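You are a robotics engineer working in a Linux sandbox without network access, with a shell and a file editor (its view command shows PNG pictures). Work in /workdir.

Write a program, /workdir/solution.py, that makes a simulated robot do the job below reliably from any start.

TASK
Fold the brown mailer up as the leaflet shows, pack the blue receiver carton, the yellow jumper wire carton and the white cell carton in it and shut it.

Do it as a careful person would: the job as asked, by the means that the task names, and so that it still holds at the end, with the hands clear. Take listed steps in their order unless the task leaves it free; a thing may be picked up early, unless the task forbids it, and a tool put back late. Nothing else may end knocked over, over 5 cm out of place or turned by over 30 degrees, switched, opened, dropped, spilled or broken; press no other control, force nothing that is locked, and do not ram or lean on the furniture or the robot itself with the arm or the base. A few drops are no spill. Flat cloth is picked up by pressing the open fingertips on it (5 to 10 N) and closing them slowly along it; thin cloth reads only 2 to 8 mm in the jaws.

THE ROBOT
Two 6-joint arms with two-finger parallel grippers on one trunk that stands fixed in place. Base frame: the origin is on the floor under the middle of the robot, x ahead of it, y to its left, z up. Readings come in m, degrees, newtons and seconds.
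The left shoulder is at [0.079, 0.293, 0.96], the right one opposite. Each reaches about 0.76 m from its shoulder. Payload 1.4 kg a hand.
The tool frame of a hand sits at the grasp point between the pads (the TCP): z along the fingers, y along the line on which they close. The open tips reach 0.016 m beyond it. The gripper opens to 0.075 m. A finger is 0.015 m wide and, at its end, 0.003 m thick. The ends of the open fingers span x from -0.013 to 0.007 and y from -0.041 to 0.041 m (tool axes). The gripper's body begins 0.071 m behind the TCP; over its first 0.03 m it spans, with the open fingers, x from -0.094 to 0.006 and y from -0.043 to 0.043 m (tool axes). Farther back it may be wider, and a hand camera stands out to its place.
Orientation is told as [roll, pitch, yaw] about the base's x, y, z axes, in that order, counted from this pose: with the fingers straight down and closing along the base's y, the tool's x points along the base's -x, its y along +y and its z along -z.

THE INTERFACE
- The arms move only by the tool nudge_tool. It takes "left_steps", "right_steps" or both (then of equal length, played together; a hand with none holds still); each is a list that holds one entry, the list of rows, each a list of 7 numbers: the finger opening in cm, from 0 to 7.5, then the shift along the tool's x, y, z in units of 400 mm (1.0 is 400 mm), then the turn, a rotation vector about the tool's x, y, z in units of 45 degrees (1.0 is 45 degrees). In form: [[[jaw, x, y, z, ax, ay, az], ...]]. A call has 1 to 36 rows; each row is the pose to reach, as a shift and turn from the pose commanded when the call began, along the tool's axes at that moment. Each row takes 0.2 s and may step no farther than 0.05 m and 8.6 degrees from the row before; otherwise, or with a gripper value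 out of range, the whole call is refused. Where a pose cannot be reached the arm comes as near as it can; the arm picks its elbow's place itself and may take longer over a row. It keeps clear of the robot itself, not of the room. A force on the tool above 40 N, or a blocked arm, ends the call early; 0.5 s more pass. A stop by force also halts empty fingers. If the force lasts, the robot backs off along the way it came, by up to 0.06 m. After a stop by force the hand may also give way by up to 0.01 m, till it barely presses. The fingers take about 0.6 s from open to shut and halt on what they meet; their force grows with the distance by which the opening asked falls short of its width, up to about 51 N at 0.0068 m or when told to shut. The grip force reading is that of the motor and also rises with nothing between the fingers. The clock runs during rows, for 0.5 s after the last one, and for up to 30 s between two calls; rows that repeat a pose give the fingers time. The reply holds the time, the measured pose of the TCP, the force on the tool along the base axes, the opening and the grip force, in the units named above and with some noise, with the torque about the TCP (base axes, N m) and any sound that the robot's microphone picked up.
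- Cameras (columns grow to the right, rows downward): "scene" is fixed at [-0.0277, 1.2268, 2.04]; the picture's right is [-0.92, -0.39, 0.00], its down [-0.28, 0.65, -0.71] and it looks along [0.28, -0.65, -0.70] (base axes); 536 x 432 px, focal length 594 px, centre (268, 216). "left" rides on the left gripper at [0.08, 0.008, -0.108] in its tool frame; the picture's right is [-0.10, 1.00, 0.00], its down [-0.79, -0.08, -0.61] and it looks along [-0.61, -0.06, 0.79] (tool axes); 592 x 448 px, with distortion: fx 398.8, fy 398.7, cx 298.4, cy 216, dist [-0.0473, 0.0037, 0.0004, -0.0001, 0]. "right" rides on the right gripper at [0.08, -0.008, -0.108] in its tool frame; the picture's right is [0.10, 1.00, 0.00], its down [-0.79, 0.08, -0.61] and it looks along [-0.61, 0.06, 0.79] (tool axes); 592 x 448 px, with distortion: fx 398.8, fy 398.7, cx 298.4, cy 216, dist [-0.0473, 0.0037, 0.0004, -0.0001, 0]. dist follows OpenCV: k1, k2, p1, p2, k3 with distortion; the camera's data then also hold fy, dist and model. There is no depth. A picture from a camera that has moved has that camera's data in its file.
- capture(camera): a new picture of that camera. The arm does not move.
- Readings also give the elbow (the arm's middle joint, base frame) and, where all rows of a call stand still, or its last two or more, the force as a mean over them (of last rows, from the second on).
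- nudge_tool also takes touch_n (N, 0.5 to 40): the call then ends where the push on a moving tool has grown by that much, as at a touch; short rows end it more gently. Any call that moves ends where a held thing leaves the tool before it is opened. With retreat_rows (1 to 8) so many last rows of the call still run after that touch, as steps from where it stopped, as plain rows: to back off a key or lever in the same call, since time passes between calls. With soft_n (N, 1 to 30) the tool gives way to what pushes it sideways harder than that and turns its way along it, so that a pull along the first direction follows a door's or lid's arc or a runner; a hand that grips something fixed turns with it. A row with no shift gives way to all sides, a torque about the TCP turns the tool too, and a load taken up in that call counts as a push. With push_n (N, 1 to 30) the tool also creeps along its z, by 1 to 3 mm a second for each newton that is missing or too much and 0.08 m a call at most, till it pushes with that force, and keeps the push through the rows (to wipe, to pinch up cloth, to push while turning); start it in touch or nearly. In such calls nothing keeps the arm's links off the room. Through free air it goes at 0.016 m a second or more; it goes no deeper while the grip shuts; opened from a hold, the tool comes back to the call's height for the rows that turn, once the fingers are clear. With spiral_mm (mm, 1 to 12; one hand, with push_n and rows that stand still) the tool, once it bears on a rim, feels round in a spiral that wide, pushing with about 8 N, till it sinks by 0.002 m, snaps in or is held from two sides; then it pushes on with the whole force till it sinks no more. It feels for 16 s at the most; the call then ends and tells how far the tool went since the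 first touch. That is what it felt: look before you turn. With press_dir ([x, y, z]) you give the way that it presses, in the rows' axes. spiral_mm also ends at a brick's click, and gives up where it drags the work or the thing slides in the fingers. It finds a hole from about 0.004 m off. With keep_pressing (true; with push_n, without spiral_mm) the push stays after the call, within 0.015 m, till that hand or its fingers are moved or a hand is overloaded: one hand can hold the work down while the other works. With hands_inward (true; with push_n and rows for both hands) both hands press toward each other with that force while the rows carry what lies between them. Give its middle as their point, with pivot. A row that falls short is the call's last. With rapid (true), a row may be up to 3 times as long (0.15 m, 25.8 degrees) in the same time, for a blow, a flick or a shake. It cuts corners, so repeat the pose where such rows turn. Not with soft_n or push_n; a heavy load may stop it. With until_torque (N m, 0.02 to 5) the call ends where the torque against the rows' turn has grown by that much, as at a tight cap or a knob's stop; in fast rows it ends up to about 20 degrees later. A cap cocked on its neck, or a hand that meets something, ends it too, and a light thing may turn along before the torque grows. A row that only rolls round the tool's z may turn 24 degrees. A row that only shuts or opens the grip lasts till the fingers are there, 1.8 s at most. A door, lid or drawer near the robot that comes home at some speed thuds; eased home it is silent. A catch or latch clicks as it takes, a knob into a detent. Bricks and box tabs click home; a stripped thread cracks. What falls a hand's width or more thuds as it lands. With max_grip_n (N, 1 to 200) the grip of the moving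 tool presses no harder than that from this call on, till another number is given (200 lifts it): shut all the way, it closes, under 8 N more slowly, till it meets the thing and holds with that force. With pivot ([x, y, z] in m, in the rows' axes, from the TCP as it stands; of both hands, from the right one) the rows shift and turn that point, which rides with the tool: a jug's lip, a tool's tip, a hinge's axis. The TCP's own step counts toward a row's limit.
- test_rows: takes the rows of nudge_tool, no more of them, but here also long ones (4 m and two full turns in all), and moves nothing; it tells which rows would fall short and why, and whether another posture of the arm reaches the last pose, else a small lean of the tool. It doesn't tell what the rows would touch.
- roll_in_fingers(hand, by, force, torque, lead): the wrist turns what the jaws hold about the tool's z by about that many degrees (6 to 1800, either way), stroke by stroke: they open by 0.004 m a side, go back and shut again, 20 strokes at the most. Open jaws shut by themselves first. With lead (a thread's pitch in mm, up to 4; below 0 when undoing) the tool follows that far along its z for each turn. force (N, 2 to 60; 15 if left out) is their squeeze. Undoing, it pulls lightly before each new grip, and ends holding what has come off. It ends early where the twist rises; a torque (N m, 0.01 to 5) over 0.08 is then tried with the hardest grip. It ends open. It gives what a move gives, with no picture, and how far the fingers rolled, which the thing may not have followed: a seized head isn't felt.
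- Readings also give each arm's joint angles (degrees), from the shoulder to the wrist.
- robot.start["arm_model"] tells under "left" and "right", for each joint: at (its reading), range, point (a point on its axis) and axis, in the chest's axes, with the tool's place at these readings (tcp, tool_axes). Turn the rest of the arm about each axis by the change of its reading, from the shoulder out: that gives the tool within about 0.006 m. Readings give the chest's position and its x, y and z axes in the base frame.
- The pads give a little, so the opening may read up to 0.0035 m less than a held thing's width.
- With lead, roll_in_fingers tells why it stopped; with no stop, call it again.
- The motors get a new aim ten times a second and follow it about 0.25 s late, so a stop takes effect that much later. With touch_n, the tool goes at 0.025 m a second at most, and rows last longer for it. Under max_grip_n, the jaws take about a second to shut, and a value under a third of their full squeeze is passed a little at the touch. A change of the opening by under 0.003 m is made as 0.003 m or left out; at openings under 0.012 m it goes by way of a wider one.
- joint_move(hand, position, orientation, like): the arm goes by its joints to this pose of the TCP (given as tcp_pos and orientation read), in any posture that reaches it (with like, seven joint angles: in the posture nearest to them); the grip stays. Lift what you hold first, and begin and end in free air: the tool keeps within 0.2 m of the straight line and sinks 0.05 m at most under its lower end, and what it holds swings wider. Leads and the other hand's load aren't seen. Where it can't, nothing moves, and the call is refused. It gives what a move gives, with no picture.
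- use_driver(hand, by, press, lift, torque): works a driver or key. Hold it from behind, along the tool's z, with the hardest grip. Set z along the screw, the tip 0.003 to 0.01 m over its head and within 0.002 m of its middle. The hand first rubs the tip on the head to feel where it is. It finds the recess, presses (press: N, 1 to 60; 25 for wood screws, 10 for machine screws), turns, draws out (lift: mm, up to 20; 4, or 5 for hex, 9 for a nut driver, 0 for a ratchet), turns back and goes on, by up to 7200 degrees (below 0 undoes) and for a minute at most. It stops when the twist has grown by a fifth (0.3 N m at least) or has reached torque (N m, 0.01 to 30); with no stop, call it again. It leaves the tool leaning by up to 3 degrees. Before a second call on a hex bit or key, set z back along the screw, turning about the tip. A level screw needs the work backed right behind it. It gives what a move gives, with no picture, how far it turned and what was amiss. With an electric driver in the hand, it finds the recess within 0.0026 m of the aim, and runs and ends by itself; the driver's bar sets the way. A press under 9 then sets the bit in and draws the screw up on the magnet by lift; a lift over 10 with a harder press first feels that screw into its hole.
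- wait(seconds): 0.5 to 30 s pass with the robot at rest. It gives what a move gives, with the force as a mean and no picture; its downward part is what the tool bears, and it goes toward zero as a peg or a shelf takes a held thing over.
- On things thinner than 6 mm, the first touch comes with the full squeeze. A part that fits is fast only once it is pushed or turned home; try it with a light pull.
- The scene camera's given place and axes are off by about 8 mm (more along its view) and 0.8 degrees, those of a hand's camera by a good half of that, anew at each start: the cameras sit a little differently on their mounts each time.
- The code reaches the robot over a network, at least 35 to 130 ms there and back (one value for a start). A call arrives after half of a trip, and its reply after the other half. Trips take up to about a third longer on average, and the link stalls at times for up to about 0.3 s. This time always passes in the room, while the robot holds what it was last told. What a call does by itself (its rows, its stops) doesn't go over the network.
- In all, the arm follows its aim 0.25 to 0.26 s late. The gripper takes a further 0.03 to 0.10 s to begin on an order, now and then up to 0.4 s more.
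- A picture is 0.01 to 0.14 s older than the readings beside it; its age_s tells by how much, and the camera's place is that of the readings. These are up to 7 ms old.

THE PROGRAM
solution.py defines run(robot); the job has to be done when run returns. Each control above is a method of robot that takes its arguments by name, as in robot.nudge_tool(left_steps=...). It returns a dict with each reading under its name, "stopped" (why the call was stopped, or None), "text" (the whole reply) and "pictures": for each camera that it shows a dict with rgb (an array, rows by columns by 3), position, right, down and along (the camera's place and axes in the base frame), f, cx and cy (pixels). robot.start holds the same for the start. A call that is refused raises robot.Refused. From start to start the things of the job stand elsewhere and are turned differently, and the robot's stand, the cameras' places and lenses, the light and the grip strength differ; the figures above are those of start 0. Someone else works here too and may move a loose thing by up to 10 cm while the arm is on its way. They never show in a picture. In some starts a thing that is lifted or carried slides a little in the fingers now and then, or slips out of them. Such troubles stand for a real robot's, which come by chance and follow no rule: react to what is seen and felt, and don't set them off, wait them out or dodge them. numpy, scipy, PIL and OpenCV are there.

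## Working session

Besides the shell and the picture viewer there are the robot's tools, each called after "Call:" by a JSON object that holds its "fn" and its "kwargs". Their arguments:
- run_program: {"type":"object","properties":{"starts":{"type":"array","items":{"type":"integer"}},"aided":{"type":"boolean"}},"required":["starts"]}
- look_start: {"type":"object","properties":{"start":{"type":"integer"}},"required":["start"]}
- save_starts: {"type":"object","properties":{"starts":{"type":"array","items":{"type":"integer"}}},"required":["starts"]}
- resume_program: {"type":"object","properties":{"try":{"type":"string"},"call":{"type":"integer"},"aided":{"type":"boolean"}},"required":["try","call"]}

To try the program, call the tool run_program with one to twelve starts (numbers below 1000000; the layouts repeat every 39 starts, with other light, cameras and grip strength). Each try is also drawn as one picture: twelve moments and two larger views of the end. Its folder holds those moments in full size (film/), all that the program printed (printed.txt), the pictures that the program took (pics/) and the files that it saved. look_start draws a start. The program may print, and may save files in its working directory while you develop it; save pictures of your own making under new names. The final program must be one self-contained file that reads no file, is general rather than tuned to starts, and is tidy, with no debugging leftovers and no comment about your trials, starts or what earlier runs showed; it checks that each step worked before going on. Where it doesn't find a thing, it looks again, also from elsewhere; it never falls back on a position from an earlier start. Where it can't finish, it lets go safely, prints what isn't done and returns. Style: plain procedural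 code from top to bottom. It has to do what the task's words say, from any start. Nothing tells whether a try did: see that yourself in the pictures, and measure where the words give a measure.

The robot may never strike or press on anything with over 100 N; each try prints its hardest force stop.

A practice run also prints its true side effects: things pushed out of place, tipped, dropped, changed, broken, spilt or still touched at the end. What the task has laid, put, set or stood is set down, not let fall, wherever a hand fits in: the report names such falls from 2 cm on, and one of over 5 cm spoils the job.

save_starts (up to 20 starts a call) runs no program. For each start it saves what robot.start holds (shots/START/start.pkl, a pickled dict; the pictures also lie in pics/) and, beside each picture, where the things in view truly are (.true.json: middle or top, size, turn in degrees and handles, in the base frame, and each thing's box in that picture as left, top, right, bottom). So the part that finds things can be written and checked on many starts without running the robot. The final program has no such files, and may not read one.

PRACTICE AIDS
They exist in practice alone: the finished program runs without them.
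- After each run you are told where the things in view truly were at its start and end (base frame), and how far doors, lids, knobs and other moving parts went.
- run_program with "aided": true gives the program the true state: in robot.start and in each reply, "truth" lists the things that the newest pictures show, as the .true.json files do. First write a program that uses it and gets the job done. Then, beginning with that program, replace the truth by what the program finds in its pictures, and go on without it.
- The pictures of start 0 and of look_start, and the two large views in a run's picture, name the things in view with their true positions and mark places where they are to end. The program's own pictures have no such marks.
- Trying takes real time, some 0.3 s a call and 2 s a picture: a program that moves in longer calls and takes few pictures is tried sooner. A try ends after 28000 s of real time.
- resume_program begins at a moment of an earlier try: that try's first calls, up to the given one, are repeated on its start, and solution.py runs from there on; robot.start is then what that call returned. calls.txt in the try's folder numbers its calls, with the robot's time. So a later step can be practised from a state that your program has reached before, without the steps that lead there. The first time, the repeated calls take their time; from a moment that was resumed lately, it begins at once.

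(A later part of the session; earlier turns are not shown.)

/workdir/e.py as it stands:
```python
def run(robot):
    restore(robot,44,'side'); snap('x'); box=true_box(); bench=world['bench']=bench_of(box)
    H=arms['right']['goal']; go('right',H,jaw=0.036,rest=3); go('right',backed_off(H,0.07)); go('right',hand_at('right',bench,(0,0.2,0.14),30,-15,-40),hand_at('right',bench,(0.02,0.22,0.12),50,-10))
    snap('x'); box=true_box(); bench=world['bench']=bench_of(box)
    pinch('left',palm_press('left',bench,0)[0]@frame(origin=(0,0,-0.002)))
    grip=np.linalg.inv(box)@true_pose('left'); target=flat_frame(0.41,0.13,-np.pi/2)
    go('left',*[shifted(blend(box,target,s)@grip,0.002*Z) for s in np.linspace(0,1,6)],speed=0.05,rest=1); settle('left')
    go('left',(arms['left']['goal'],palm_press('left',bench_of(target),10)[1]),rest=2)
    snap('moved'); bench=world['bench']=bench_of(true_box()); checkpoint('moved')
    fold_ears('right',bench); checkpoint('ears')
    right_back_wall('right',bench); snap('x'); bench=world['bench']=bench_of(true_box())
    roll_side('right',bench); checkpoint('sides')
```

```bash
cd /workdir && ls && wc -l src/*.py dev.py shape.py e.py && cat src/a_core.py
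```

```text
__pycache__
build.py
dev.py
e.py
fit0.pkl
fit0.py
fit1.py
fitcol.py
fitcol2.py
geo.py
gview.py
kin.py
last.sh
lib0.py
mont.py
mot.py
o1.py
off.py
pics
roll.py
runs
shape.py
shots
solution.py
src
start0
summ.py
tab.pkl
tops.py
truth.py
v
vis0.py
  302 src/a_core.py
   43 src/b_0model.py
  194 src/b_vision.py
   89 src/c_calib.py
   97 src/d_fold.py
  103 src/e_sides.py
   71 dev.py
   77 shape.py
   12 e.py
  988 total
import numpy as np
import cv2
from scipy.ndimage import map_coordinates
from scipy.optimize import least_squares
from scipy.spatial.transform import Rotation

HANDS = ("left", "right")
SIDE = {"left": -1, "right": 1}
TABLE = 0.740
BOARD = 0.003
TIP = np.array([0.0, 0.0, 0.016])
DOWN = np.diag([-1.0, 1.0, -1.0])
JOINTS = [0, 1, 3, 4, 5, 6]
STIFFNESS = np.array([80.0, 80.0, 80.0, 10.0, 10.0, 10.0])
X, Y, Z = np.eye(3)

world = {}
arms = {}


class Unfinished(Exception):
    """A step that could not be done."""


# ---------------------------------------------------------------- geometry

def turn(vector):
    """The rotation matrix of a rotation vector."""
    return cv2.Rodrigues(np.asarray(vector, float))[0]


def spin(axis, degrees):
    return turn(np.asarray(axis, float) * np.radians(degrees))


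def turn_of(matrix):
    return Rotation.from_matrix(matrix).as_rotvec()


def unit(vector):
    vector = np.asarray(vector, float)
    return vector / np.linalg.norm(vector, axis=-1, keepdims=True)


def frame(axes=np.eye(3), origin=(0, 0, 0)):
    result = np.eye(4)
    result[:3, :3] = axes
    result[:3, 3] = origin
    return result


def place(pose, points):
    return np.asarray(points, float) @ pose[:3, :3].T + pose[:3, 3]


def flat_frame(x, y, angle, z=TABLE):
    return frame(turn(Z * angle), (x, y, z))


def heading(pose):
    return np.arctan2(pose[1, 0], pose[0, 0])


def wrap(angle):
    return (angle + np.pi) % (2 * np.pi) - np.pi


def blend(a, b, share):
    step = turn_of(b[:3, :3] @ a[:3, :3].T)
    return frame(turn(step * share) @ a[:3, :3], a[:3, 3] + share * (b[:3, 3] - a[:3, 3]))


def gap(a, b):
    """Distance in m and angle in degrees between two poses."""
    return (np.linalg.norm(a[:3, 3] - b[:3, 3]),
            np.degrees(np.linalg.norm(turn_of(a[:3, :3] @ b[:3, :3].T))))


def shifted(pose, step):
    return frame(pose[:3, :3], pose[:3, 3] + step)


# -------------------------------------------------------------- kinematics

def forward(hand, q, jacobian=False):
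    """The pose of the fingertips at the joint angles q."""
    arm = arms[hand]
    axes, origin = np.eye(3), np.zeros(3)
    points, lines = np.empty((6, 3)), np.empty((6, 3))
    for i in range(6):
        point, line = arm["point"][i], arm["axis"][i]
        points[i], lines[i] = axes @ point + origin, axes @ line
        axes = axes @ turn(line * (q[i] - arm["at"][i]))
        origin = points[i] - axes @ point
    pose = frame(axes, origin) @ arm["home"]
    if jacobian:
        return pose, np.vstack([np.cross(lines, pose[:3, 3] - points).T, lines.T])
    return pose


def inverse(hand, pose, q):
    """Joint angles near q for a pose of the fingertips, and by how much they miss it."""
    low, high = arms[hand]["range"].T
    weight = np.array([1, 1, 1, 0.1, 0.1, 0.1])
    q = np.array(q, float)
    for _ in range(40):
        now, jacobian = forward(hand, q, True)
        error = weight * np.r_[pose[:3, 3] - now[:3, 3], turn_of(pose[:3, :3] @ now[:3, :3].T)]
        if np.linalg.norm(error) < 1e-5:
            break
        jacobian = jacobian * weight[:, None]
        push = jacobian.T @ error
        jacobian[:, ((q <= low) & (push < 0)) | ((q >= high) & (push > 0))] = 0
        step = jacobian.T @ np.linalg.solve(jacobian @ jacobian.T + 1e-5 * np.eye(6), error)
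        if np.abs(step).max() < 1e-6:
            break
        q = np.clip(q + step * min(1, 0.3 / np.abs(step).max()), low, high)
    return q, np.linalg.norm(error)


def read_pose(hand):
    reply = world["reply"]
    axes = Rotation.from_euler("xyz", reply[hand + "_orientation"], degrees=True).as_matrix() @ DOWN
    return frame(axes, reply[hand + "_tcp_pos"] + axes @ TIP)


def read_joints(hand):
    q = np.radians(np.array(world["reply"][hand + "_joint angles"])[JOINTS])
    return inverse(hand, read_pose(hand), q)[0]


def true_pose(hand):
    """Where the fingertips are, by the readings and the calibration."""
    return forward(hand, read_joints(hand) + arms[hand]["offset"])


def set_up(robot):
    world.update(robot=robot, reply=robot.start, clicks=0)
    chest = np.array([0.0, 0.0, round(robot.start["chest position"][2], 3)])
    for hand in HANDS:
        model = robot.start["arm_model"][hand]
        axes = Rotation.from_matrix(np.array(model["tool_axes"]).T).as_matrix()
        arms[hand] = arm = {
            "at": np.radians(np.array(model["at"])[JOINTS]),
            "range": np.radians(np.array(model["range"])[JOINTS]),
            "point": np.array(model["point"])[JOINTS] + chest,
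            "axis": unit(np.array(model["axis"])[JOINTS]),
            "home": frame(axes, model["tcp"] + chest + axes @ TIP),
            "offset": np.zeros(6),
            "friction": np.radians([0.35, 1.3, 1.0, 1.3, 1.1, 1.0]),
            "sag": np.zeros(6),
            "lead": np.zeros(6),
            "force": np.zeros(6),
            "jaw": 0.075,
            "mount": camera_mount(hand),
            "lags": [],
        }
        arm["q"] = read_joints(hand)
        arm["goal"] = arm["sent"] = forward(hand, arm["q"])


def camera_mount(hand):
    """The nominal pose of a hand's camera in the frame of the fingertips."""
    side = SIDE[hand]
    right, along = unit([0.1 * side, 1.0, 0.0]), unit([-0.6094, 0.0609 * side, 0.7905])
    axes = Rotation.from_matrix(np.array([right, np.cross(along, right), along]).T).as_matrix()
    return frame(axes, np.array([0.08, -0.008 * side, -0.108]) - TIP)


# ------------------------------------------------------------------ motion

def send(aims, **options):
    """Plays lists of (commanded pose, opening), one for each moving hand."""
    count = max(len(rows) for rows in aims.values())
    aims = {hand: rows + rows[-1:] * (count - len(rows)) for hand, rows in aims.items()}
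    to_tcp = frame(origin=-TIP)
    for first in range(0, count, 36):
        steps = {}
        for hand, rows in aims.items():
            back = np.linalg.inv(arms[hand]["sent"] @ to_tcp)
            steps[hand + "_steps"] = [[]]
            for pose, jaw in rows[first:first + 36]:
                step = back @ pose @ to_tcp
                row = np.r_[100 * jaw, step[:3, 3] / 0.4, turn_of(step[:3, :3]) / np.radians(45)]
                steps[hand + "_steps"][0].append(row.tolist())
                arms[hand]["sent"], arms[hand]["jaw"] = pose, jaw
        reply = world["reply"] = world["robot"].nudge_tool(**steps, **options)
        world["clicks"] += reply["text"].count("click")
        if reply["stopped"] or "out of reach" in reply["text"]:
            for hand in aims:
                synchronise(hand)
            return False
    return True


def synchronise(hand):
    """Makes the pose that the arm is commanded to known, by a joint move to where it stands."""
    arm = arms[hand]
    q = read_joints(hand)
    pose = forward(hand, q)
    angles = Rotation.from_matrix(pose[:3, :3] @ DOWN).as_euler("xyz", degrees=True)
    world["reply"] = world["robot"].joint_move(hand=hand, position=place(pose, -TIP).tolist(),
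                                               orientation=angles.tolist(),
                                               like=world["reply"][hand + "_joint angles"])
    arm.update(sent=pose, q=q + arm["offset"], lead=np.zeros(6), force=np.zeros(6))
    arm["goal"] = forward(hand, arm["q"])


def command(hand):
    """The pose to ask for, so that the soft joints come to rest at their goal and bear the wanted force."""
    arm = arms[hand]
    low, high = arm["range"].T
    strain = forward(hand, arm["q"], True)[1].T @ arm["force"] / STIFFNESS
    q = arm["q"] - arm["offset"] + arm["lead"] + arm["sag"] + strain
    return forward(hand, np.clip(q, low + 0.002, high - 0.002))


def plan(hand, stops, speed, jaw):
    """Rows through poses or (pose, force or wrench) pairs, with a lead on each joint that makes up for its friction."""
    arm = arms[hand]
    rows = []
    for stop in stops:
        pose, force = stop if isinstance(stop, tuple) else (stop, np.zeros(3))
        force = np.r_[force, np.zeros(6 - len(force))]
        begin, before = arm["goal"], arm["force"]
        distance, angle = gap(begin, pose)
        count = int(np.ceil(max(1, distance / (0.2 * speed) - 0.01, angle / 5.5, np.linalg.norm(force - before) / 3)))
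        for share in np.arange(1, count + 1) / count:
            q = inverse(hand, blend(begin, pose, share), arm["q"])[0]
            limit = np.maximum(arm["friction"], np.abs(arm["lead"]))
            arm["lead"] = np.clip(arm["lead"] + 8 * (q - arm["q"]), -limit, limit)
            if np.abs(q - arm["q"]).max() > 1e-3:
                arm["lead"] = np.clip(arm["lead"], -arm["friction"], arm["friction"])
            arm["q"], arm["force"] = q, before + share * (force - before)
            rows.append((command(hand), jaw))
        arm["goal"] = pose
    return rows


def within_steps(aims):
    """Splits rows, for all hands alike, wherever one would step too far."""
    count = max(len(rows) for rows in aims.values())
    result = {hand: [] for hand in aims}
    last = {hand: arms[hand]["sent"] for hand in aims}
    for i in range(count):
        now = {hand: rows[min(i, len(rows) - 1)] for hand, rows in aims.items()}
        parts = max(int(np.ceil((np.array(gap(last[hand], now[hand][0])) / (0.045, 8.0)).max())) for hand in aims)
        parts = max(parts, 1)
        for hand, (pose, jaw) in now.items():
            result[hand] += [(blend(last[hand], pose, (k + 1) / parts), jaw) for k in range(parts)]
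            last[hand] = pose
    return result


def move(paths, speed=0.15, jaw=None, rest=0, **options):
    """Takes the fingertips of one hand or both through lists of poses."""
    aims = {}
    for hand, poses in paths.items():
        opening = jaw.get(hand) if isinstance(jaw, dict) else jaw
        rows = plan(hand, poses, speed, arms[hand]["jaw"] if opening is None else opening)
        aims[hand] = rows
    aims = {hand: rows + rows[-1:] * rest for hand, rows in within_steps(aims).items()}
    return send(aims, **options)


def settle(*hands, within=0.0012):
    """Corrects what friction has left of a move through free air."""
    for _ in range(4):
        aims = {}
        for hand in hands:
            arm = arms[hand]
            if gap(true_pose(hand), forward(hand, arm["q"]))[0] < within:
                continue
            error = arm["q"] - arm["offset"] - read_joints(hand)
            held = (arm["lead"] + error) * np.sign(error)
            fresh = np.sign(error) * np.maximum(held, 0.85 * arm["friction"])
            arm["lead"] = np.where(np.abs(error) > np.radians(0.1), fresh, arm["lead"] * 0.8)
            aims[hand] = [(command(hand), arm["jaw"])]
        if not aims:
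            return
        send({hand: rows + rows[-1:] * 2 for hand, rows in within_steps(aims).items()})


def reachable(hand, poses, margin=3.0):
    """Whether the arm can go straight through the poses and stay clear of its joints' limits."""
    arm = arms[hand]
    q, begin = arm["q"], arm["goal"]
    low, high = arm["range"].T
    for pose in poses:
        for share in (0.25, 0.5, 0.75, 1.0):
            q, miss = inverse(hand, blend(begin, pose, share), q)
            if miss > 1e-4:
                return False
        if np.minimum(q - low, high - q).min() < np.radians(margin):
            return False
        begin = pose
    return True


def tool(position, yaw=0.0, pitch=0.0, roll=0.0):
    """A pose of the fingertips: straight down, then rolled, pitched and turned."""
    return frame(spin(Z, yaw) @ spin(Y, pitch) @ spin(X, roll) @ DOWN, position)
```

```bash
cd /workdir && cat src/d_fold.py src/e_sides.py e.py
```

```text
# ----------------------------------------------------------------- folding
# A bench frame stands on the table under the mailer with x ahead. Points on it are told as
# (ahead, outward, up), outward being the side of the hand concerned.

OTHER = {"left": "right", "right": "left"}


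def bench_of(box):
    quarters = np.round(heading(box) / (np.pi / 2))
    return box @ frame(turn(-Z * quarters * np.pi / 2))


def mirror(hand):
    return np.diag([1.0, -SIDE[hand], 1.0])


def hand_at(hand, bench, point, lean=0.0, pitch=0.0, yaw=0.0, touch=(0, 0, 0)):
    """The pose that puts a point of the hand at a point of the bench, the wrist leaning outward."""
    axes = spin(X, -lean) @ spin(Z, yaw) @ spin(Y, pitch) @ DOWN
    flip = mirror(hand)
    return bench @ frame(flip @ axes @ flip, flip @ (np.asarray(point, float) - axes @ touch))


def push(hand, bench, inward=0.0, down=0.0):
    return bench[:3, :3] @ mirror(hand) @ (0, -inward, -down)


def on_arc(hinge, radius, angle, ahead=0.0, proud=0.004):
    """A point just outside a panel that turns up about a crease which runs ahead."""
    cos, sin = np.cos(np.radians(angle)), np.sin(np.radians(angle))
    return ahead, hinge + radius * cos + proud * sin, BOARD / 2 + radius * sin - proud * cos


def hold_down(hand, bench, point, lean, pitch, high=0.08):
    """Presses the shut fingers on the card and leaves them there."""
    def at(height):
        return hand_at(hand, bench, (*point, height), lean, pitch)

    go(hand, at(high), jaw=0.0, rest=2)
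    go(hand, at(0.015), rest=1)
    go(hand, at(0.005), (at(0.004), -16 * Z), speed=0.04, rest=2)


def let_go(hand, high=0.08):
    pose = arms[hand]["goal"]
    go(hand, pose, shifted(pose, 0.02 * Z), speed=0.05)
    go(hand, shifted(pose, high * Z))


def get_under(hand, bench, ahead, edge, jaw=0.075):
    """Lifts a panel's cut edge by friction, then tips the outer finger under it."""
    first = np.degrees(np.arcsin(0.006 / jaw))

    def at(out, up, lean=first, pitch=0.0, yaw=-8.0):
        return hand_at(hand, bench, (ahead, edge + out, up), lean, pitch, yaw, (-0.005, jaw / 2, 0))

    go(hand, at(0.010, 0.06), jaw=jaw, rest=2)
    go(hand, at(0.010, 0.01), rest=2)
    settle(hand)
    go(hand, at(0.008, 0.001), (at(0.006, 0), push(hand, bench, 0, 4)), speed=0.03, rest=1)
    go(hand, (at(0, 0), push(hand, bench, 4, 4)), (at(0, 0), push(hand, bench, 7, 4)),
       (at(0, 0), push(hand, bench, 5, 0)), speed=0.03, rest=1)
    mark("touch", hand)
    force = push(hand, bench, 5, 0.5)
    go(hand, (at(-0.001, 0.016), force), speed=0.03, rest=1)
    mark("up", hand)
    go(hand, (at(-0.001, 0.016, first, -30), force), (at(-0.001, 0.016, 20, -30, 0), force),
       (at(-0.001, 0.016, 40, -30, 0), force), at(-0.014, 0.016, 50, -15, 0), speed=0.03, rest=1)
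    mark("under", hand)


def raise_panel(hand, bench, ahead, hinge, radius, top, jaw=0.075):
    """Swings a panel up on the outer finger that lies under its edge, and lets it spring back."""
    def at(angle, out=0.0):
        return hand_at(hand, bench, on_arc(hinge, radius + out, angle, ahead, 0.0015), 48, -15, 0, (0, jaw / 2, 0))

    first = np.degrees(0.02 / radius)
    go(hand, *[at(angle) for angle in np.linspace(first, top, 12)], speed=0.1, rest=3)
    mark("raised", hand)
    go(hand, *[at(angle) for angle in np.linspace(top, 0.38 * top, 6)], at(0.38 * top, 0.04), speed=0.1)
    mark("let", hand)


def across(hand, bench, angle):
    """The way in which a panel with a crease that runs ahead is pushed at this angle."""
    return push(hand, bench, np.sin(np.radians(angle)), -np.cos(np.radians(angle)))


def swing(hand, stages, force=2.0, limit=9.0):
    """Follows a panel through stages (pose, way to push, opening), with as much force as it takes to keep up."""
    for pose, along, jaw in stages:
        go(hand, (pose, force * along), speed=0.06, jaw=jaw, rest=1)
        lag = (pose - true_pose(hand))[:3, 3] @ along
        levers = forward(hand, arms[hand]["q"], True)[1][:3].T @ along
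        trace(hand, force, lag)
        force = np.clip(force + 0.7 * lag / np.sum(levers ** 2 / STIFFNESS), 0, limit)
    return force
# --------------------------------------------------------------- the sides
# Here the lid points ahead.

def way_on(hand, bench, direction):
    return bench[:3, :3] @ mirror(hand) @ direction


def backed_off(pose, distance):
    return pose @ frame(origin=(0, 0, -distance))


def pinch(hand, pose, force=200):
    """Shuts the jaws and tells how thick the thing between them is."""
    move({hand: [pose]}, jaw=0.0, rest=5, max_grip_n=force)
    return world["reply"][hand + "_grip_width"]


def flap_stage(hand, bench, hinge, end, angle, radius, height, lean, pitch):
    """The shut fingers on the outside of a flap whose crease stands upright at the far (+1) or near (-1) end."""
    cos, sin = np.cos(np.radians(angle)), np.sin(np.radians(angle))
    proud = 0.0035 + 0.005 * abs(cos)
    point = end * (0.054 - radius * sin + proud * cos), hinge + radius * cos + proud * sin, height
    return hand_at(hand, bench, point, lean, pitch), way_on(hand, bench, (-end * cos, -sin, 0)), 0.0


def fold_flap(hand, stage, top):
    """Folds a flap well past square and holds it there, so that it springs back to about square."""
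    first = stage(-35)[0]
    go(hand, backed_off(first, 0.07), jaw=0.0)
    go(hand, first, stage(-10)[0], speed=0.08)
    swing(hand, [stage(angle) for angle in np.linspace(5, top, 11)], 1.5, 5)
    mark("flap", hand, ("scene", hand))
    world["robot"].wait(seconds=20)
    go(hand, *[stage(angle)[0] for angle in np.linspace(top - 10, 65, 6)], backed_off(stage(65)[0], 0.07), speed=0.08)
    mark("set", hand)


def fold_ears(hand, bench):
    fold_flap(hand, lambda a: flap_stage(hand, bench, 0.0873, 1, a, np.interp(a, (-35, -10), (0.045, 0.037)), 0.03,
                                         np.interp(a, (0, 90), (60, 52)), np.interp(a, (0, 50, 130), (-5, -15, -40))), 155)
    go(hand, hand_at(hand, bench, (-0.06, 0.17, 0.12), 30, -30))
    fold_flap(hand, lambda a: flap_stage(hand, bench, 0.0873, -1, a, 0.037, 0.036,
                                         28, np.interp(a, (0, 90, 140), (-30, -20, -12))), 142)


def right_back_wall(hand, bench):
    """Pushes the back wall upright from behind, under the wing."""
    def at(ahead, out=0.072):
        return hand_at(hand, bench, (ahead, out, 0.032), 68, 3, 0, (0.0065, 0, 0))

    go(hand, hand_at(hand, bench, (0.02, 0.19, 0.09), 50, -10), at(0.085, 0.17), at(0.085))
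    go(hand, at(0.062), (at(0.055), way_on(hand, bench, (-2, 0, 0))), speed=0.03, rest=2)
    mark("upright", hand)
    go(hand, at(0.07), at(0.075, 0.10), speed=0.03)
    go(hand, at(0.075, 0.17), hand_at(hand, bench, (0.02, 0.20, 0.09), 30, -5))


def roll_stage(hand, bench, outer, rolled, lean, jaw=None, outside=None):
    """The inner fingertip on the inner wall, which has rolled so far on the outer wall."""
    def toward(angle):
        return np.array([np.cos(np.radians(angle)), np.sin(np.radians(angle))])

    total = outer + rolled
    out, up = (np.array([0.0909, 0.0015]) + 0.063 * toward(outer) + 0.0067 * toward(outer + min(rolled, 90))
               + 0.042 * toward(total) + 0.0025 * toward(total - 90))
    jaw = outside - out - 0.001 if jaw is None else jaw
    ahead, pitch = (np.interp(total, (60, 150), ends) for ends in ((0, 0.025), (-25, -47)))
    pose = hand_at(hand, bench, (ahead, out, up), lean, pitch, 0, (0.004, -jaw / 2 - 0.001, 0))
    return pose, across(hand, bench, total), jaw


def palm_press(hand, bench, force):
    """The pose astride a rolled wall in which the palm bears on its top, and the wrench for that."""
    pose = hand_at(hand, bench, (0.028, 0.087, 0.013), 0, -47)
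    return pose, np.r_[-force * Z, np.cross(pose[:3, :3] @ (0.006, 0, -0.085), -force * Z)]


def roll_side(hand, bench):
    """Raises the outer wall, rolls the inner wall down over the ears and pinches the tabs home."""
    def lifted(angle, out=0.0):
        return hand_at(hand, bench, on_arc(0.0909, 0.116 + out, angle, 0, 0.0015), 48, -20, 0, (0, 0.02, 0))

    def stage(*values):
        return roll_stage(hand, bench, *values)

    get_under(hand, bench, 0, 0.2203, 0.04)
    go(hand, *[(lifted(a), across(hand, bench, a)) for a in np.linspace(10, 88, 12)], speed=0.08, rest=2)
    go(hand, *[lifted(a) for a in np.linspace(88, 35, 6)], lifted(35, 0.04), speed=0.1)
    mark("let", hand)
    first = stage(30, 0, 55, 0)[0]
    go(hand, backed_off(first, 0.04), jaw=0.0, rest=3)
    go(hand, first, speed=0.08)
    force = swing(hand, [stage(45, 0, 55, 0), stage(60, 0, 48, 0), stage(75, 0, 40, 0), stage(90, 0, 35, 0),
                         stage(90, 15, 30, 0.015), stage(90, 30, 25, 0.02), stage(90, 45, 20, 0.03),
                         stage(90, 60, 15, 0.045), stage(90, 75, 8, 0.06)], 1, 6)
    mark("r75", hand)
    for rolled, outside in ((90, 0.108), (105, 0.108), (120, 0.104), (135, 0.097), (150, 0.095), (165, 0.0935)):
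        force = swing(hand, [stage(90, rolled, 0, None, outside)], force, 5)
        mark("r%d" % rolled, hand)
    go(hand, shifted(palm_press(hand, bench, 0)[0], 0.008 * Z), palm_press(hand, bench, 12), jaw=0.014, speed=0.03, rest=2)
    mark("palm", hand, ("scene", hand))
    log(pinch(hand, palm_press(hand, bench, 12)), world["clicks"])
    mark("pinched", hand)
def run(robot):
    restore(robot,44,'side'); snap('x'); box=true_box(); bench=world['bench']=bench_of(box)
    H=arms['right']['goal']; go('right',H,jaw=0.036,rest=3); go('right',backed_off(H,0.07)); go('right',hand_at('right',bench,(0,0.2,0.14),30,-15,-40),hand_at('right',bench,(0.02,0.22,0.12),50,-10))
    snap('x'); box=true_box(); bench=world['bench']=bench_of(box)
    pinch('left',palm_press('left',bench,0)[0]@frame(origin=(0,0,-0.002)))
    grip=np.linalg.inv(box)@true_pose('left'); target=flat_frame(0.41,0.13,-np.pi/2)
    go('left',*[shifted(blend(box,target,s)@grip,0.002*Z) for s in np.linspace(0,1,6)],speed=0.05,rest=1); settle('left')
    go('left',(arms['left']['goal'],palm_press('left',bench_of(target),10)[1]),rest=2)
    snap('moved'); bench=world['bench']=bench_of(true_box()); checkpoint('moved')
    fold_ears('right',bench); checkpoint('ears')
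    right_back_wall('right',bench); snap('x'); bench=world['bench']=bench_of(true_box())
    roll_side('right',bench); checkpoint('sides')
```

```bash
cd /workdir && cat src/b_0model.py src/b_vision.py src/c_calib.py
```

```text
# -------------------------------------------------------------- the mailer
# Its frame: the middle of the base's underside, x to the right wall, y to the lid. Each panel is told as it
# lies in the flat blank: the panel it hangs on, the way that leads away from that, the crease's distance
# from the middle, and its corners in mm. Panels that come in pairs end in "+" and "-".

def both_halves(half):
    return half + [(-x, y) for x, y in half[::-1]]


def make_panels():
    middle = {
        "base": (None, Y, 0, both_halves([(90.9, -54), (90.9, 54)])),
        "front": ("base", -Y, 54, both_halves([(0, -106.6), (7, -109.6), (10, -116.6), (87.3, -116.6), (87.3, -54)])),
        "back": ("base", Y, 54, both_halves([(87.3, 54), (87.3, 117.2)])),
        "lid": ("back", Y, 117.2, both_halves([(79.3, 117.2), (79.3, 222)])),
        "tuck": ("lid", Y, 222, both_halves([(76, 222), (76, 265), (71, 277), (60, 281.5)]))}
    paired = {
        "front ear": ("front", 87.3, [(87.3, -114.8), (111, -113.5), (135.6, -100), (135.6, -61), (132, -58), (87.3, -58)]),
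        "back ear": ("back", 87.3, [(87.3, 58), (132, 58), (135.6, 61), (135.6, 100), (111, 113.5), (87.3, 114.8)]),
        "wing": ("lid", 79.3, [(79.3, 118), (90, 120), (101, 125.5), (111, 133), (122, 146), (133, 164), (133, 196),
                               (79.3, 216)]),
        "outer": ("base", 90.9, [(90.9, -55.5), (153.9, -55.5), (153.9, 55.5), (90.9, 55.5)]),
        "top": ("outer", 153.9, [(153.9, -52.3), (160.6, -52.3), (160.6, 52.3), (153.9, 52.3)]),
        "inner": ("top", 160.6, [(160.6, -52), (220.3, -48.3), (220.3, 48.3), (160.6, 52)])}
    panels = {name: (parent, way, crease / 1000, np.array(corners) / 1000)
              for name, (parent, way, crease, corners) in middle.items()}
    for sign, side in (("+", 1), ("-", -1)):
        for name, (parent, crease, corners) in paired.items():
            panels[name + sign] = (parent + sign if parent in paired else parent, side * X, crease / 1000,
                                   np.array(corners[::side]) * (side, 1) / 1000)
    return panels


PANELS = make_panels()


def panel_poses(box, angles):
    """For each panel, the pose that takes it from the flat blank to where it is at these crease angles."""
    poses = {None: box}
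    for name, (parent, way, crease, _) in PANELS.items():
        axes, pivot = spin(np.cross(way, Z), angles.get(name, 0.0)), way * crease + Z * BOARD / 2
        poses[name] = poses[parent] @ frame(axes, pivot - axes @ pivot)
    return poses
# ----------------------------------------------------------------- cameras

def take(name):
    """A picture with its lens and, for a hand's camera, the joint angles that go with it."""
    data = world["robot"].capture(camera=name)["pictures"][name]
    return view_of(name, data)


def view_of(name, data):
    axes = Rotation.from_matrix(np.array([data["right"], data["down"], data["along"]]).T).as_matrix()
    view = {"name": name, "rgb": np.asarray(data["rgb"]), "pose": frame(axes, data["position"]),
            "focal": np.array([data["f"], data.get("fy", data["f"])]),
            "centre": np.array([data["cx"], data["cy"]]) - 0.5,
            "lens": np.array(data.get("dist", np.zeros(5)), float)}
    if name in HANDS:
        arm = arms[name]
        view["q"] = inverse(name, view["pose"] @ np.linalg.inv(camera_mount(name)), read_joints(name))[0]
        view["jaw"] = world["reply"][name + "_grip_width"]
        view["pose"] = forward(name, view["q"] + arm["offset"]) @ arm["mount"]
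    elif "scene" in world:
        view["pose"] = world["scene"]
    view["free"] = free_pixels(view)
    return view


def project(view, points, pose=None):
    pose = view["pose"] if pose is None else pose
    local = (np.asarray(points) - pose[:3, 3]) @ pose[:3, :3]
    depth = np.maximum(local[..., 2], 1e-3)
    x, y = local[..., 0] / depth, local[..., 1] / depth
    square = np.minimum(x * x + y * y, 2.0)
    k1, k2, p1, p2, k3 = view["lens"]
    gain = 1 + square * (k1 + square * (k2 + square * k3))
    bent = np.stack([x * gain + 2 * p1 * x * y + p2 * (square + 2 * x * x),
                     y * gain + 2 * p2 * x * y + p1 * (square + 2 * y * y)], -1)
    return bent * view["focal"] + view["centre"]


def sample(image, pixels, outside=np.nan, order=1):
    return map_coordinates(image, [pixels[..., 1], pixels[..., 0]], order=order, cval=outside)


FINGER = np.array([(0.0065, 0.0, 0.0), (0.0065, 0.0025, 0.0), (-0.006, 0.0, 0.0), (-0.006, 0.0025, 0.0),
                   (0.0065, 0.0, -0.075), (0.0065, 0.027, -0.072), (-0.075, 0.0, -0.062), (-0.075, 0.027, -0.062)])


def finger_corners(jaw):
    return [(FINGER + (0, jaw / 2, 0)) * (1, side, 1) for side in (-1, 1)]


def free_pixels(view):
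    """Zero where the camera's own gripper may be in the picture."""
    free = np.ones(view["rgb"].shape[:2], np.uint8)
    if view["name"] in HANDS:
        arm = arms[view["name"]]
        body = [(x, y, -0.072) for x in (0.004, -0.09) for y in (-0.06, 0.06)] + [(0.004, y, -0.1) for y in (-0.06, 0.06)]
        for corners in finger_corners(view["jaw"]) + [np.array(body)]:
            pixels = project(view, corners, arm["mount"]).clip(-2000, 2000)
            cv2.fillConvexPoly(free, cv2.convexHull(pixels.round().astype(np.int32)), 0)
        width = 7 if arm.get("calibrated") else 41
        free = cv2.erode(free, cv2.getStructuringElement(cv2.MORPH_ELLIPSE, (width, width)))
    return free


def top_view(view, image, xs, ys, z, pose=np.eye(4)):
    """An image as seen on a level grid; NaN where the camera doesn't see the grid."""
    gx, gy = np.meshgrid(xs, ys)
    pixels = project(view, place(pose, np.stack([gx, gy, np.full_like(gx, z)], -1)))
    return np.where(sample(view["free"], pixels, 0, 0) > 0, sample(image, pixels), np.nan)


def warmth(view, blur=0.8):
    """Log of red over blue: about 0.45 on card and 0 on the table."""
    rgb = cv2.GaussianBlur(view["rgb"].astype(np.float32), (0, 0), blur) + 4
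    return np.log(rgb[..., 0] / rgb[..., 2])


def card_votes(view):
    """+1 where the picture has the card's colour, -1 on plain grey, 0 where it can't tell."""
    rgb = cv2.GaussianBlur(view["rgb"].astype(np.float32), (0, 0), 1.0) + 4
    warm, red = np.log(rgb[..., 0] / rgb[..., 2]), np.log(rgb[..., 0] / rgb[..., 1])
    lit = rgb[..., 1] > 0.45 * np.percentile(rgb[..., 1], 80)
    card = (warm > 0.2) & (warm < 0.7) & (red > 0) & (red < 0.27)
    return np.where(lit, np.where(card, 1.0, -1.0), 0.0).astype(np.float32)


# --------------------------------------------------------------- the blank
# Its frame: the middle of the base's underside, x to the right wall, y to the lid.

HALF_OUTLINE = np.array([
    (10, -116.6), (87.3, -116.6), (87.3, -114.8), (111, -113.5), (135.6, -100), (135.6, -61), (132, -58),
    (90, -58), (90, -55.5), (153.9, -55.5), (153.9, -52.3), (220.3, -48.3), (220.3, 48.3), (153.9, 52.3),
    (153.9, 55.5), (90, 55.5), (90, 58), (132, 58), (135.6, 61), (135.6, 100), (111, 113.5), (87.3, 114.8),
    (80, 118), (90, 120), (101, 125.5), (111, 133), (122, 146), (133, 164), (133, 196), (81, 215.5),
    (81, 222), (76, 222), (76, 265), (71, 277), (60, 281.5), (0, 281.5)]) / 1000
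OUTLINE = np.vstack([HALF_OUTLINE, HALF_OUTLINE[::-1] * (-1, 1)])
SLOT = np.array([(82, 17), (82, 39), (86.5, 39), (86.5, 17)]) / 1000


def outline_marks():
    """Points along the blank's cut edges and slots, with their outward directions."""
    edges = list(zip(HALF_OUTLINE, HALF_OUTLINE[1:]))
    for slot in (SLOT, SLOT[::-1] * (1, -1)):
        edges += list(zip(slot, np.roll(slot, -1, 0)))
    points, outward = [], []
    for a, b in edges:
        length = np.linalg.norm(b - a)
        if length < 0.008 or 0.055 < abs(a[1]) < 0.059 and a[1] == b[1]:
            continue
        for along in np.arange(0.003, length - 0.0029, 0.005):
            for side in (1, -1):
                points.append(np.r_[(a + (b - a) * along / length) * (side, 1), BOARD])
                outward.append(np.array([(b[1] - a[1]) * side, a[0] - b[0], 0]) / length)
    return np.array(points), np.array(outward)


def search_blank(views):
    """The flat blank's rough pose and how well it fits, by matching its shape to the card's colour."""
    cell = 0.005
    xs, ys = np.arange(-0.15, 1.0, cell), np.arange(-0.5, 0.8, cell)
    votes = sum(np.nan_to_num(top_view(v, card_votes(v), xs, ys, TABLE + BOARD)) for v in views)
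    votes = np.clip(votes, -1, 1).astype(np.float32)
    half, best = 64, (-1, None)
    for angle in np.radians(np.arange(0, 360, 3)):
        shape = np.zeros((2 * half + 1,) * 2, np.uint8)
        corners = OUTLINE @ turn(Z * angle)[:2, :2].T / cell + half
        cv2.fillPoly(shape, [(corners * 16).round().astype(np.int32)], 1, shift=4)
        rim = cv2.dilate(shape, np.ones((9, 9), np.uint8)) - shape
        pattern = (0.5 * shape / shape.sum() - 0.5 * rim / rim.sum()).astype(np.float32)
        _, score, _, (i, j) = cv2.minMaxLoc(cv2.matchTemplate(votes, pattern, cv2.TM_CCORR))
        if score > best[0]:
            best = (score, flat_frame(xs[i + half], ys[j + half], angle))
    return best[1], best[0]


def find_edges(view, image, points, outward, reach, least, pose=None):
    """Seeks a fall of the image across each mark; gives the marks found, their pixels and directions."""
    pixels = project(view, points, pose)
    along = project(view, points + np.cross(Z, outward) * 1e-3, pose) - pixels
    across = unit(along[:, ::-1] * (1, -1) + 1e-9)
    across *= np.sign(((project(view, points + outward * 1e-3, pose) - pixels) * across).sum(1))[:, None]
    steps = np.arange(-reach - 1, reach + 1.01, 0.25)
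    line = pixels[:, None] + steps[:, None] * across[:, None]
    profile = sample(image, line)
    fall = np.nan_to_num(profile[:, :-8] - profile[:, 8:]) * sample(view["free"], line[:, 4:-4], 0, 0)
    index = fall.argmax(1)
    found = (fall.max(1) > least) & (index > 0) & (index < fall.shape[1] - 1)
    found &= sample(view["free"], pixels, 0, 0) > 0
    return found, (pixels + steps[4:-4][index][:, None] * across)[found], across[found]


def nudged(pose, change):
    return frame(turn(change[:3]) @ pose[:3, :3], pose[:3, 3] + change[3:])


def fit_camera(view, blank, reaches=(30, 18, 10, 5, 3, 2)):
    """Fits the camera's pose to the blank's edges; keeps the edges found in the view."""
    rgb = cv2.GaussianBlur(view["rgb"].astype(np.float32), (0, 0), 0.8)
    image = rgb[..., 0] - rgb[..., 2]
    marks, outward = outline_marks()
    points, outward = place(blank, marks), outward @ blank[:3, :3].T
    pose = view["pose"]
    for reach in reaches:
        found, pixels, across = find_edges(view, image, points, outward, reach, 12, pose)
        if found.sum() < 30:
            return False

        def misses(change):
            now = nudged(pose, change)
            prior = np.r_[turn_of(now[:3, :3] @ view["pose"][:3, :3].T) / 0.03, (now - view["pose"])[:3, 3] / 0.008]
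            return np.r_[((project(view, points[found], now) - pixels) * across).sum(1), prior * reach / 4]

        fit = least_squares(misses, np.zeros(6), loss="cauchy", f_scale=max(0.5, reach / 4))
        pose = nudged(pose, fit.x)
    good = np.abs(fit.fun[:-6]) < 1.2
    view.update(fitted=pose, marks=marks[found][good], pixels=pixels[good], across=across[good])
    seen = sample(view["free"], project(view, points, pose), 0, 0).sum()
    return good.sum() > max(40, 0.55 * seen)


def fingertip_pixels(views):
    """Where the two open fingers end in a hand's pictures."""
    grey = np.percentile([view["rgb"].astype(np.float32).mean(2) for view in views], 70, axis=0)
    mount = camera_mount(views[0]["name"])
    tips = []
    for corners in finger_corners(views[0]["jaw"]):
        u, v = project(views[0], corners[0], mount).round().astype(int)
        patch = cv2.resize(grey[v - 35:v + 55, u - 45:u + 45], None, fx=4, fy=4, interpolation=cv2.INTER_CUBIC)
        dark = patch < (np.percentile(patch[240:], 10) + np.median(patch[:80])) / 2
        _, labels, stats, _ = cv2.connectedComponentsWithStats(dark.astype(np.uint8))
        rows, columns = np.nonzero(labels == 1 + stats[1:, cv2.CC_STAT_AREA].argmax())
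        end = np.argsort(rows, kind="stable")[:600]
        tips.append((np.array([columns[end].mean(), rows[end].mean()]) + 0.5) / 4 - 0.5 + (u - 45, v - 35))
    return np.array(tips)
# ------------------------------------------------------------- calibration

def park_pose(hand):
    side = SIDE[hand]
    return tool((0.25, -0.36 * side, 0.93), yaw=15 * side)


def go(hand, *poses, speed=0.2, jaw=None, rest=0):
    return move({hand: list(poses)}, speed, jaw, rest)


def looking_pose(hand, target, distance, yaw, pitch, roll=0.0):
    """A pose from which the hand's camera has the target in the clear part of its picture."""
    camera = tool((0, 0, 0), yaw, pitch, roll) @ arms[hand]["mount"]
    sight = camera[:3, :3] @ unit([0, -0.2, 1])
    return tool(target - distance * sight - camera[:3, 3], yaw, pitch, roll)


def bearing(hand, point):
    base = arms[hand]["point"][0]
    return np.degrees(np.arctan2(point[1] - base[1], point[0] - base[0]))


def survey(hand, blank):
    """Pictures of the flat blank from varied postures."""
    arm = arms[hand]
    target = place(blank, (0, 0.03, BOARD))
    views = []
    for yaw, pitch, roll, distance in ((0, 5, 0, 0.36), (-55, 0, 15, 0.26), (-25, -15, -15, 0.30),
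                                       (10, 20, 0, 0.24), (30, -10, 15, 0.32), (65, 5, -10, 0.26)):
        for share in (1.0, 0.7, 0.4, 0.0):
            pose = looking_pose(hand, target, distance, bearing(hand, target) + share * yaw,
                                share * pitch - 12 * (1 - share), share * roll)
            if pose[2, 3] > TABLE + 0.04 and reachable(hand, [pose]):
                before = arm["q"]
                go(hand, pose, speed=0.2, jaw=0.075, rest=3)
                arm["lags"].append((np.sign(arm["lead"]) * (np.abs(arm["lead"]) > 0.9 * arm["friction"]),
                                    inverse(hand, arm["sent"], arm["q"])[0] - read_joints(hand)))
                view = take(hand)
                if fit_camera(view, blank):
                    views.append(view)
                break
    return views


def learn_friction(hand):
    """Friction and sag of each joint, from how far it stayed behind its commands."""
    arm = arms[hand]
    ways, lags = np.array(arm["lags"]).transpose(1, 2, 0)
    for joint, (way, lag) in enumerate(zip(ways, lags)):
        terms = np.vstack([np.c_[way, np.ones(len(way))][way != 0], np.eye(2)])
        values = np.r_[lag[way != 0], arm["friction"][joint], arm["sag"][joint]]
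        arm["friction"][joint], arm["sag"][joint] = np.linalg.lstsq(terms, values, rcond=None)[0]


def calibrate(views, blank):
    """Finds the joints' zero errors, the cameras' mounts and the blank's pose from pictures of it."""
    hands = [hand for hand in HANDS if any(view["name"] == hand for view in views)]
    own = {hand: [view for view in views if view["name"] == hand] for hand in hands}
    tips = {hand: fingertip_pixels(own[hand]) for hand in hands}
    tip_marks = np.array([(0.0047, side * (0.0375 + 0.0012), 0) for side in (-1, 1)])
    middle = np.array([0, 0.03, BOARD])

    def unpack(values):
        parts = dict(zip(hands, values[3:].reshape(-1, 12)))
        moved = flat_frame(blank[0, 3] + values[0], blank[1, 3] + values[1], heading(blank) + values[2])
        return moved, {hand: (part[:6], nudged(camera_mount(hand), part[6:]), part) for hand, part in parts.items()}

    def misses(values):
        moved, parts = unpack(values)
        result = []
        for hand, (offset, mount, part) in parts.items():
            result += [part[:6] / 0.025, part[6:9] / 0.006, part[9:] / 0.003,
                       (project(own[hand][0], tip_marks, mount) - tips[hand]).ravel() / 0.5]
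            for view in own[hand]:
                error = np.linalg.inv(moved) @ forward(hand, view["q"] + offset) @ mount @ view["sees"]
                result += [(place(error, middle) - middle) / 0.0008, turn_of(error[:3, :3]) / 0.005]
        return np.concatenate(result)

    for view in views:
        view.setdefault("sees", np.linalg.inv(view["fitted"]) @ blank)
    fit = least_squares(misses, np.zeros(3 + 12 * len(hands)), loss="soft_l1", f_scale=2.0, x_scale=0.01)
    moved, parts = unpack(fit.x)
    for hand, (offset, mount, _) in parts.items():
        arm = arms[hand]
        arm["q"] = arm["q"] - arm["offset"] + offset
        arm.update(offset=offset, mount=mount, calibrated=True, goal=forward(hand, arm["q"]))
    world["calibration"] = np.sqrt(np.mean(fit.fun ** 2))
    return moved
```

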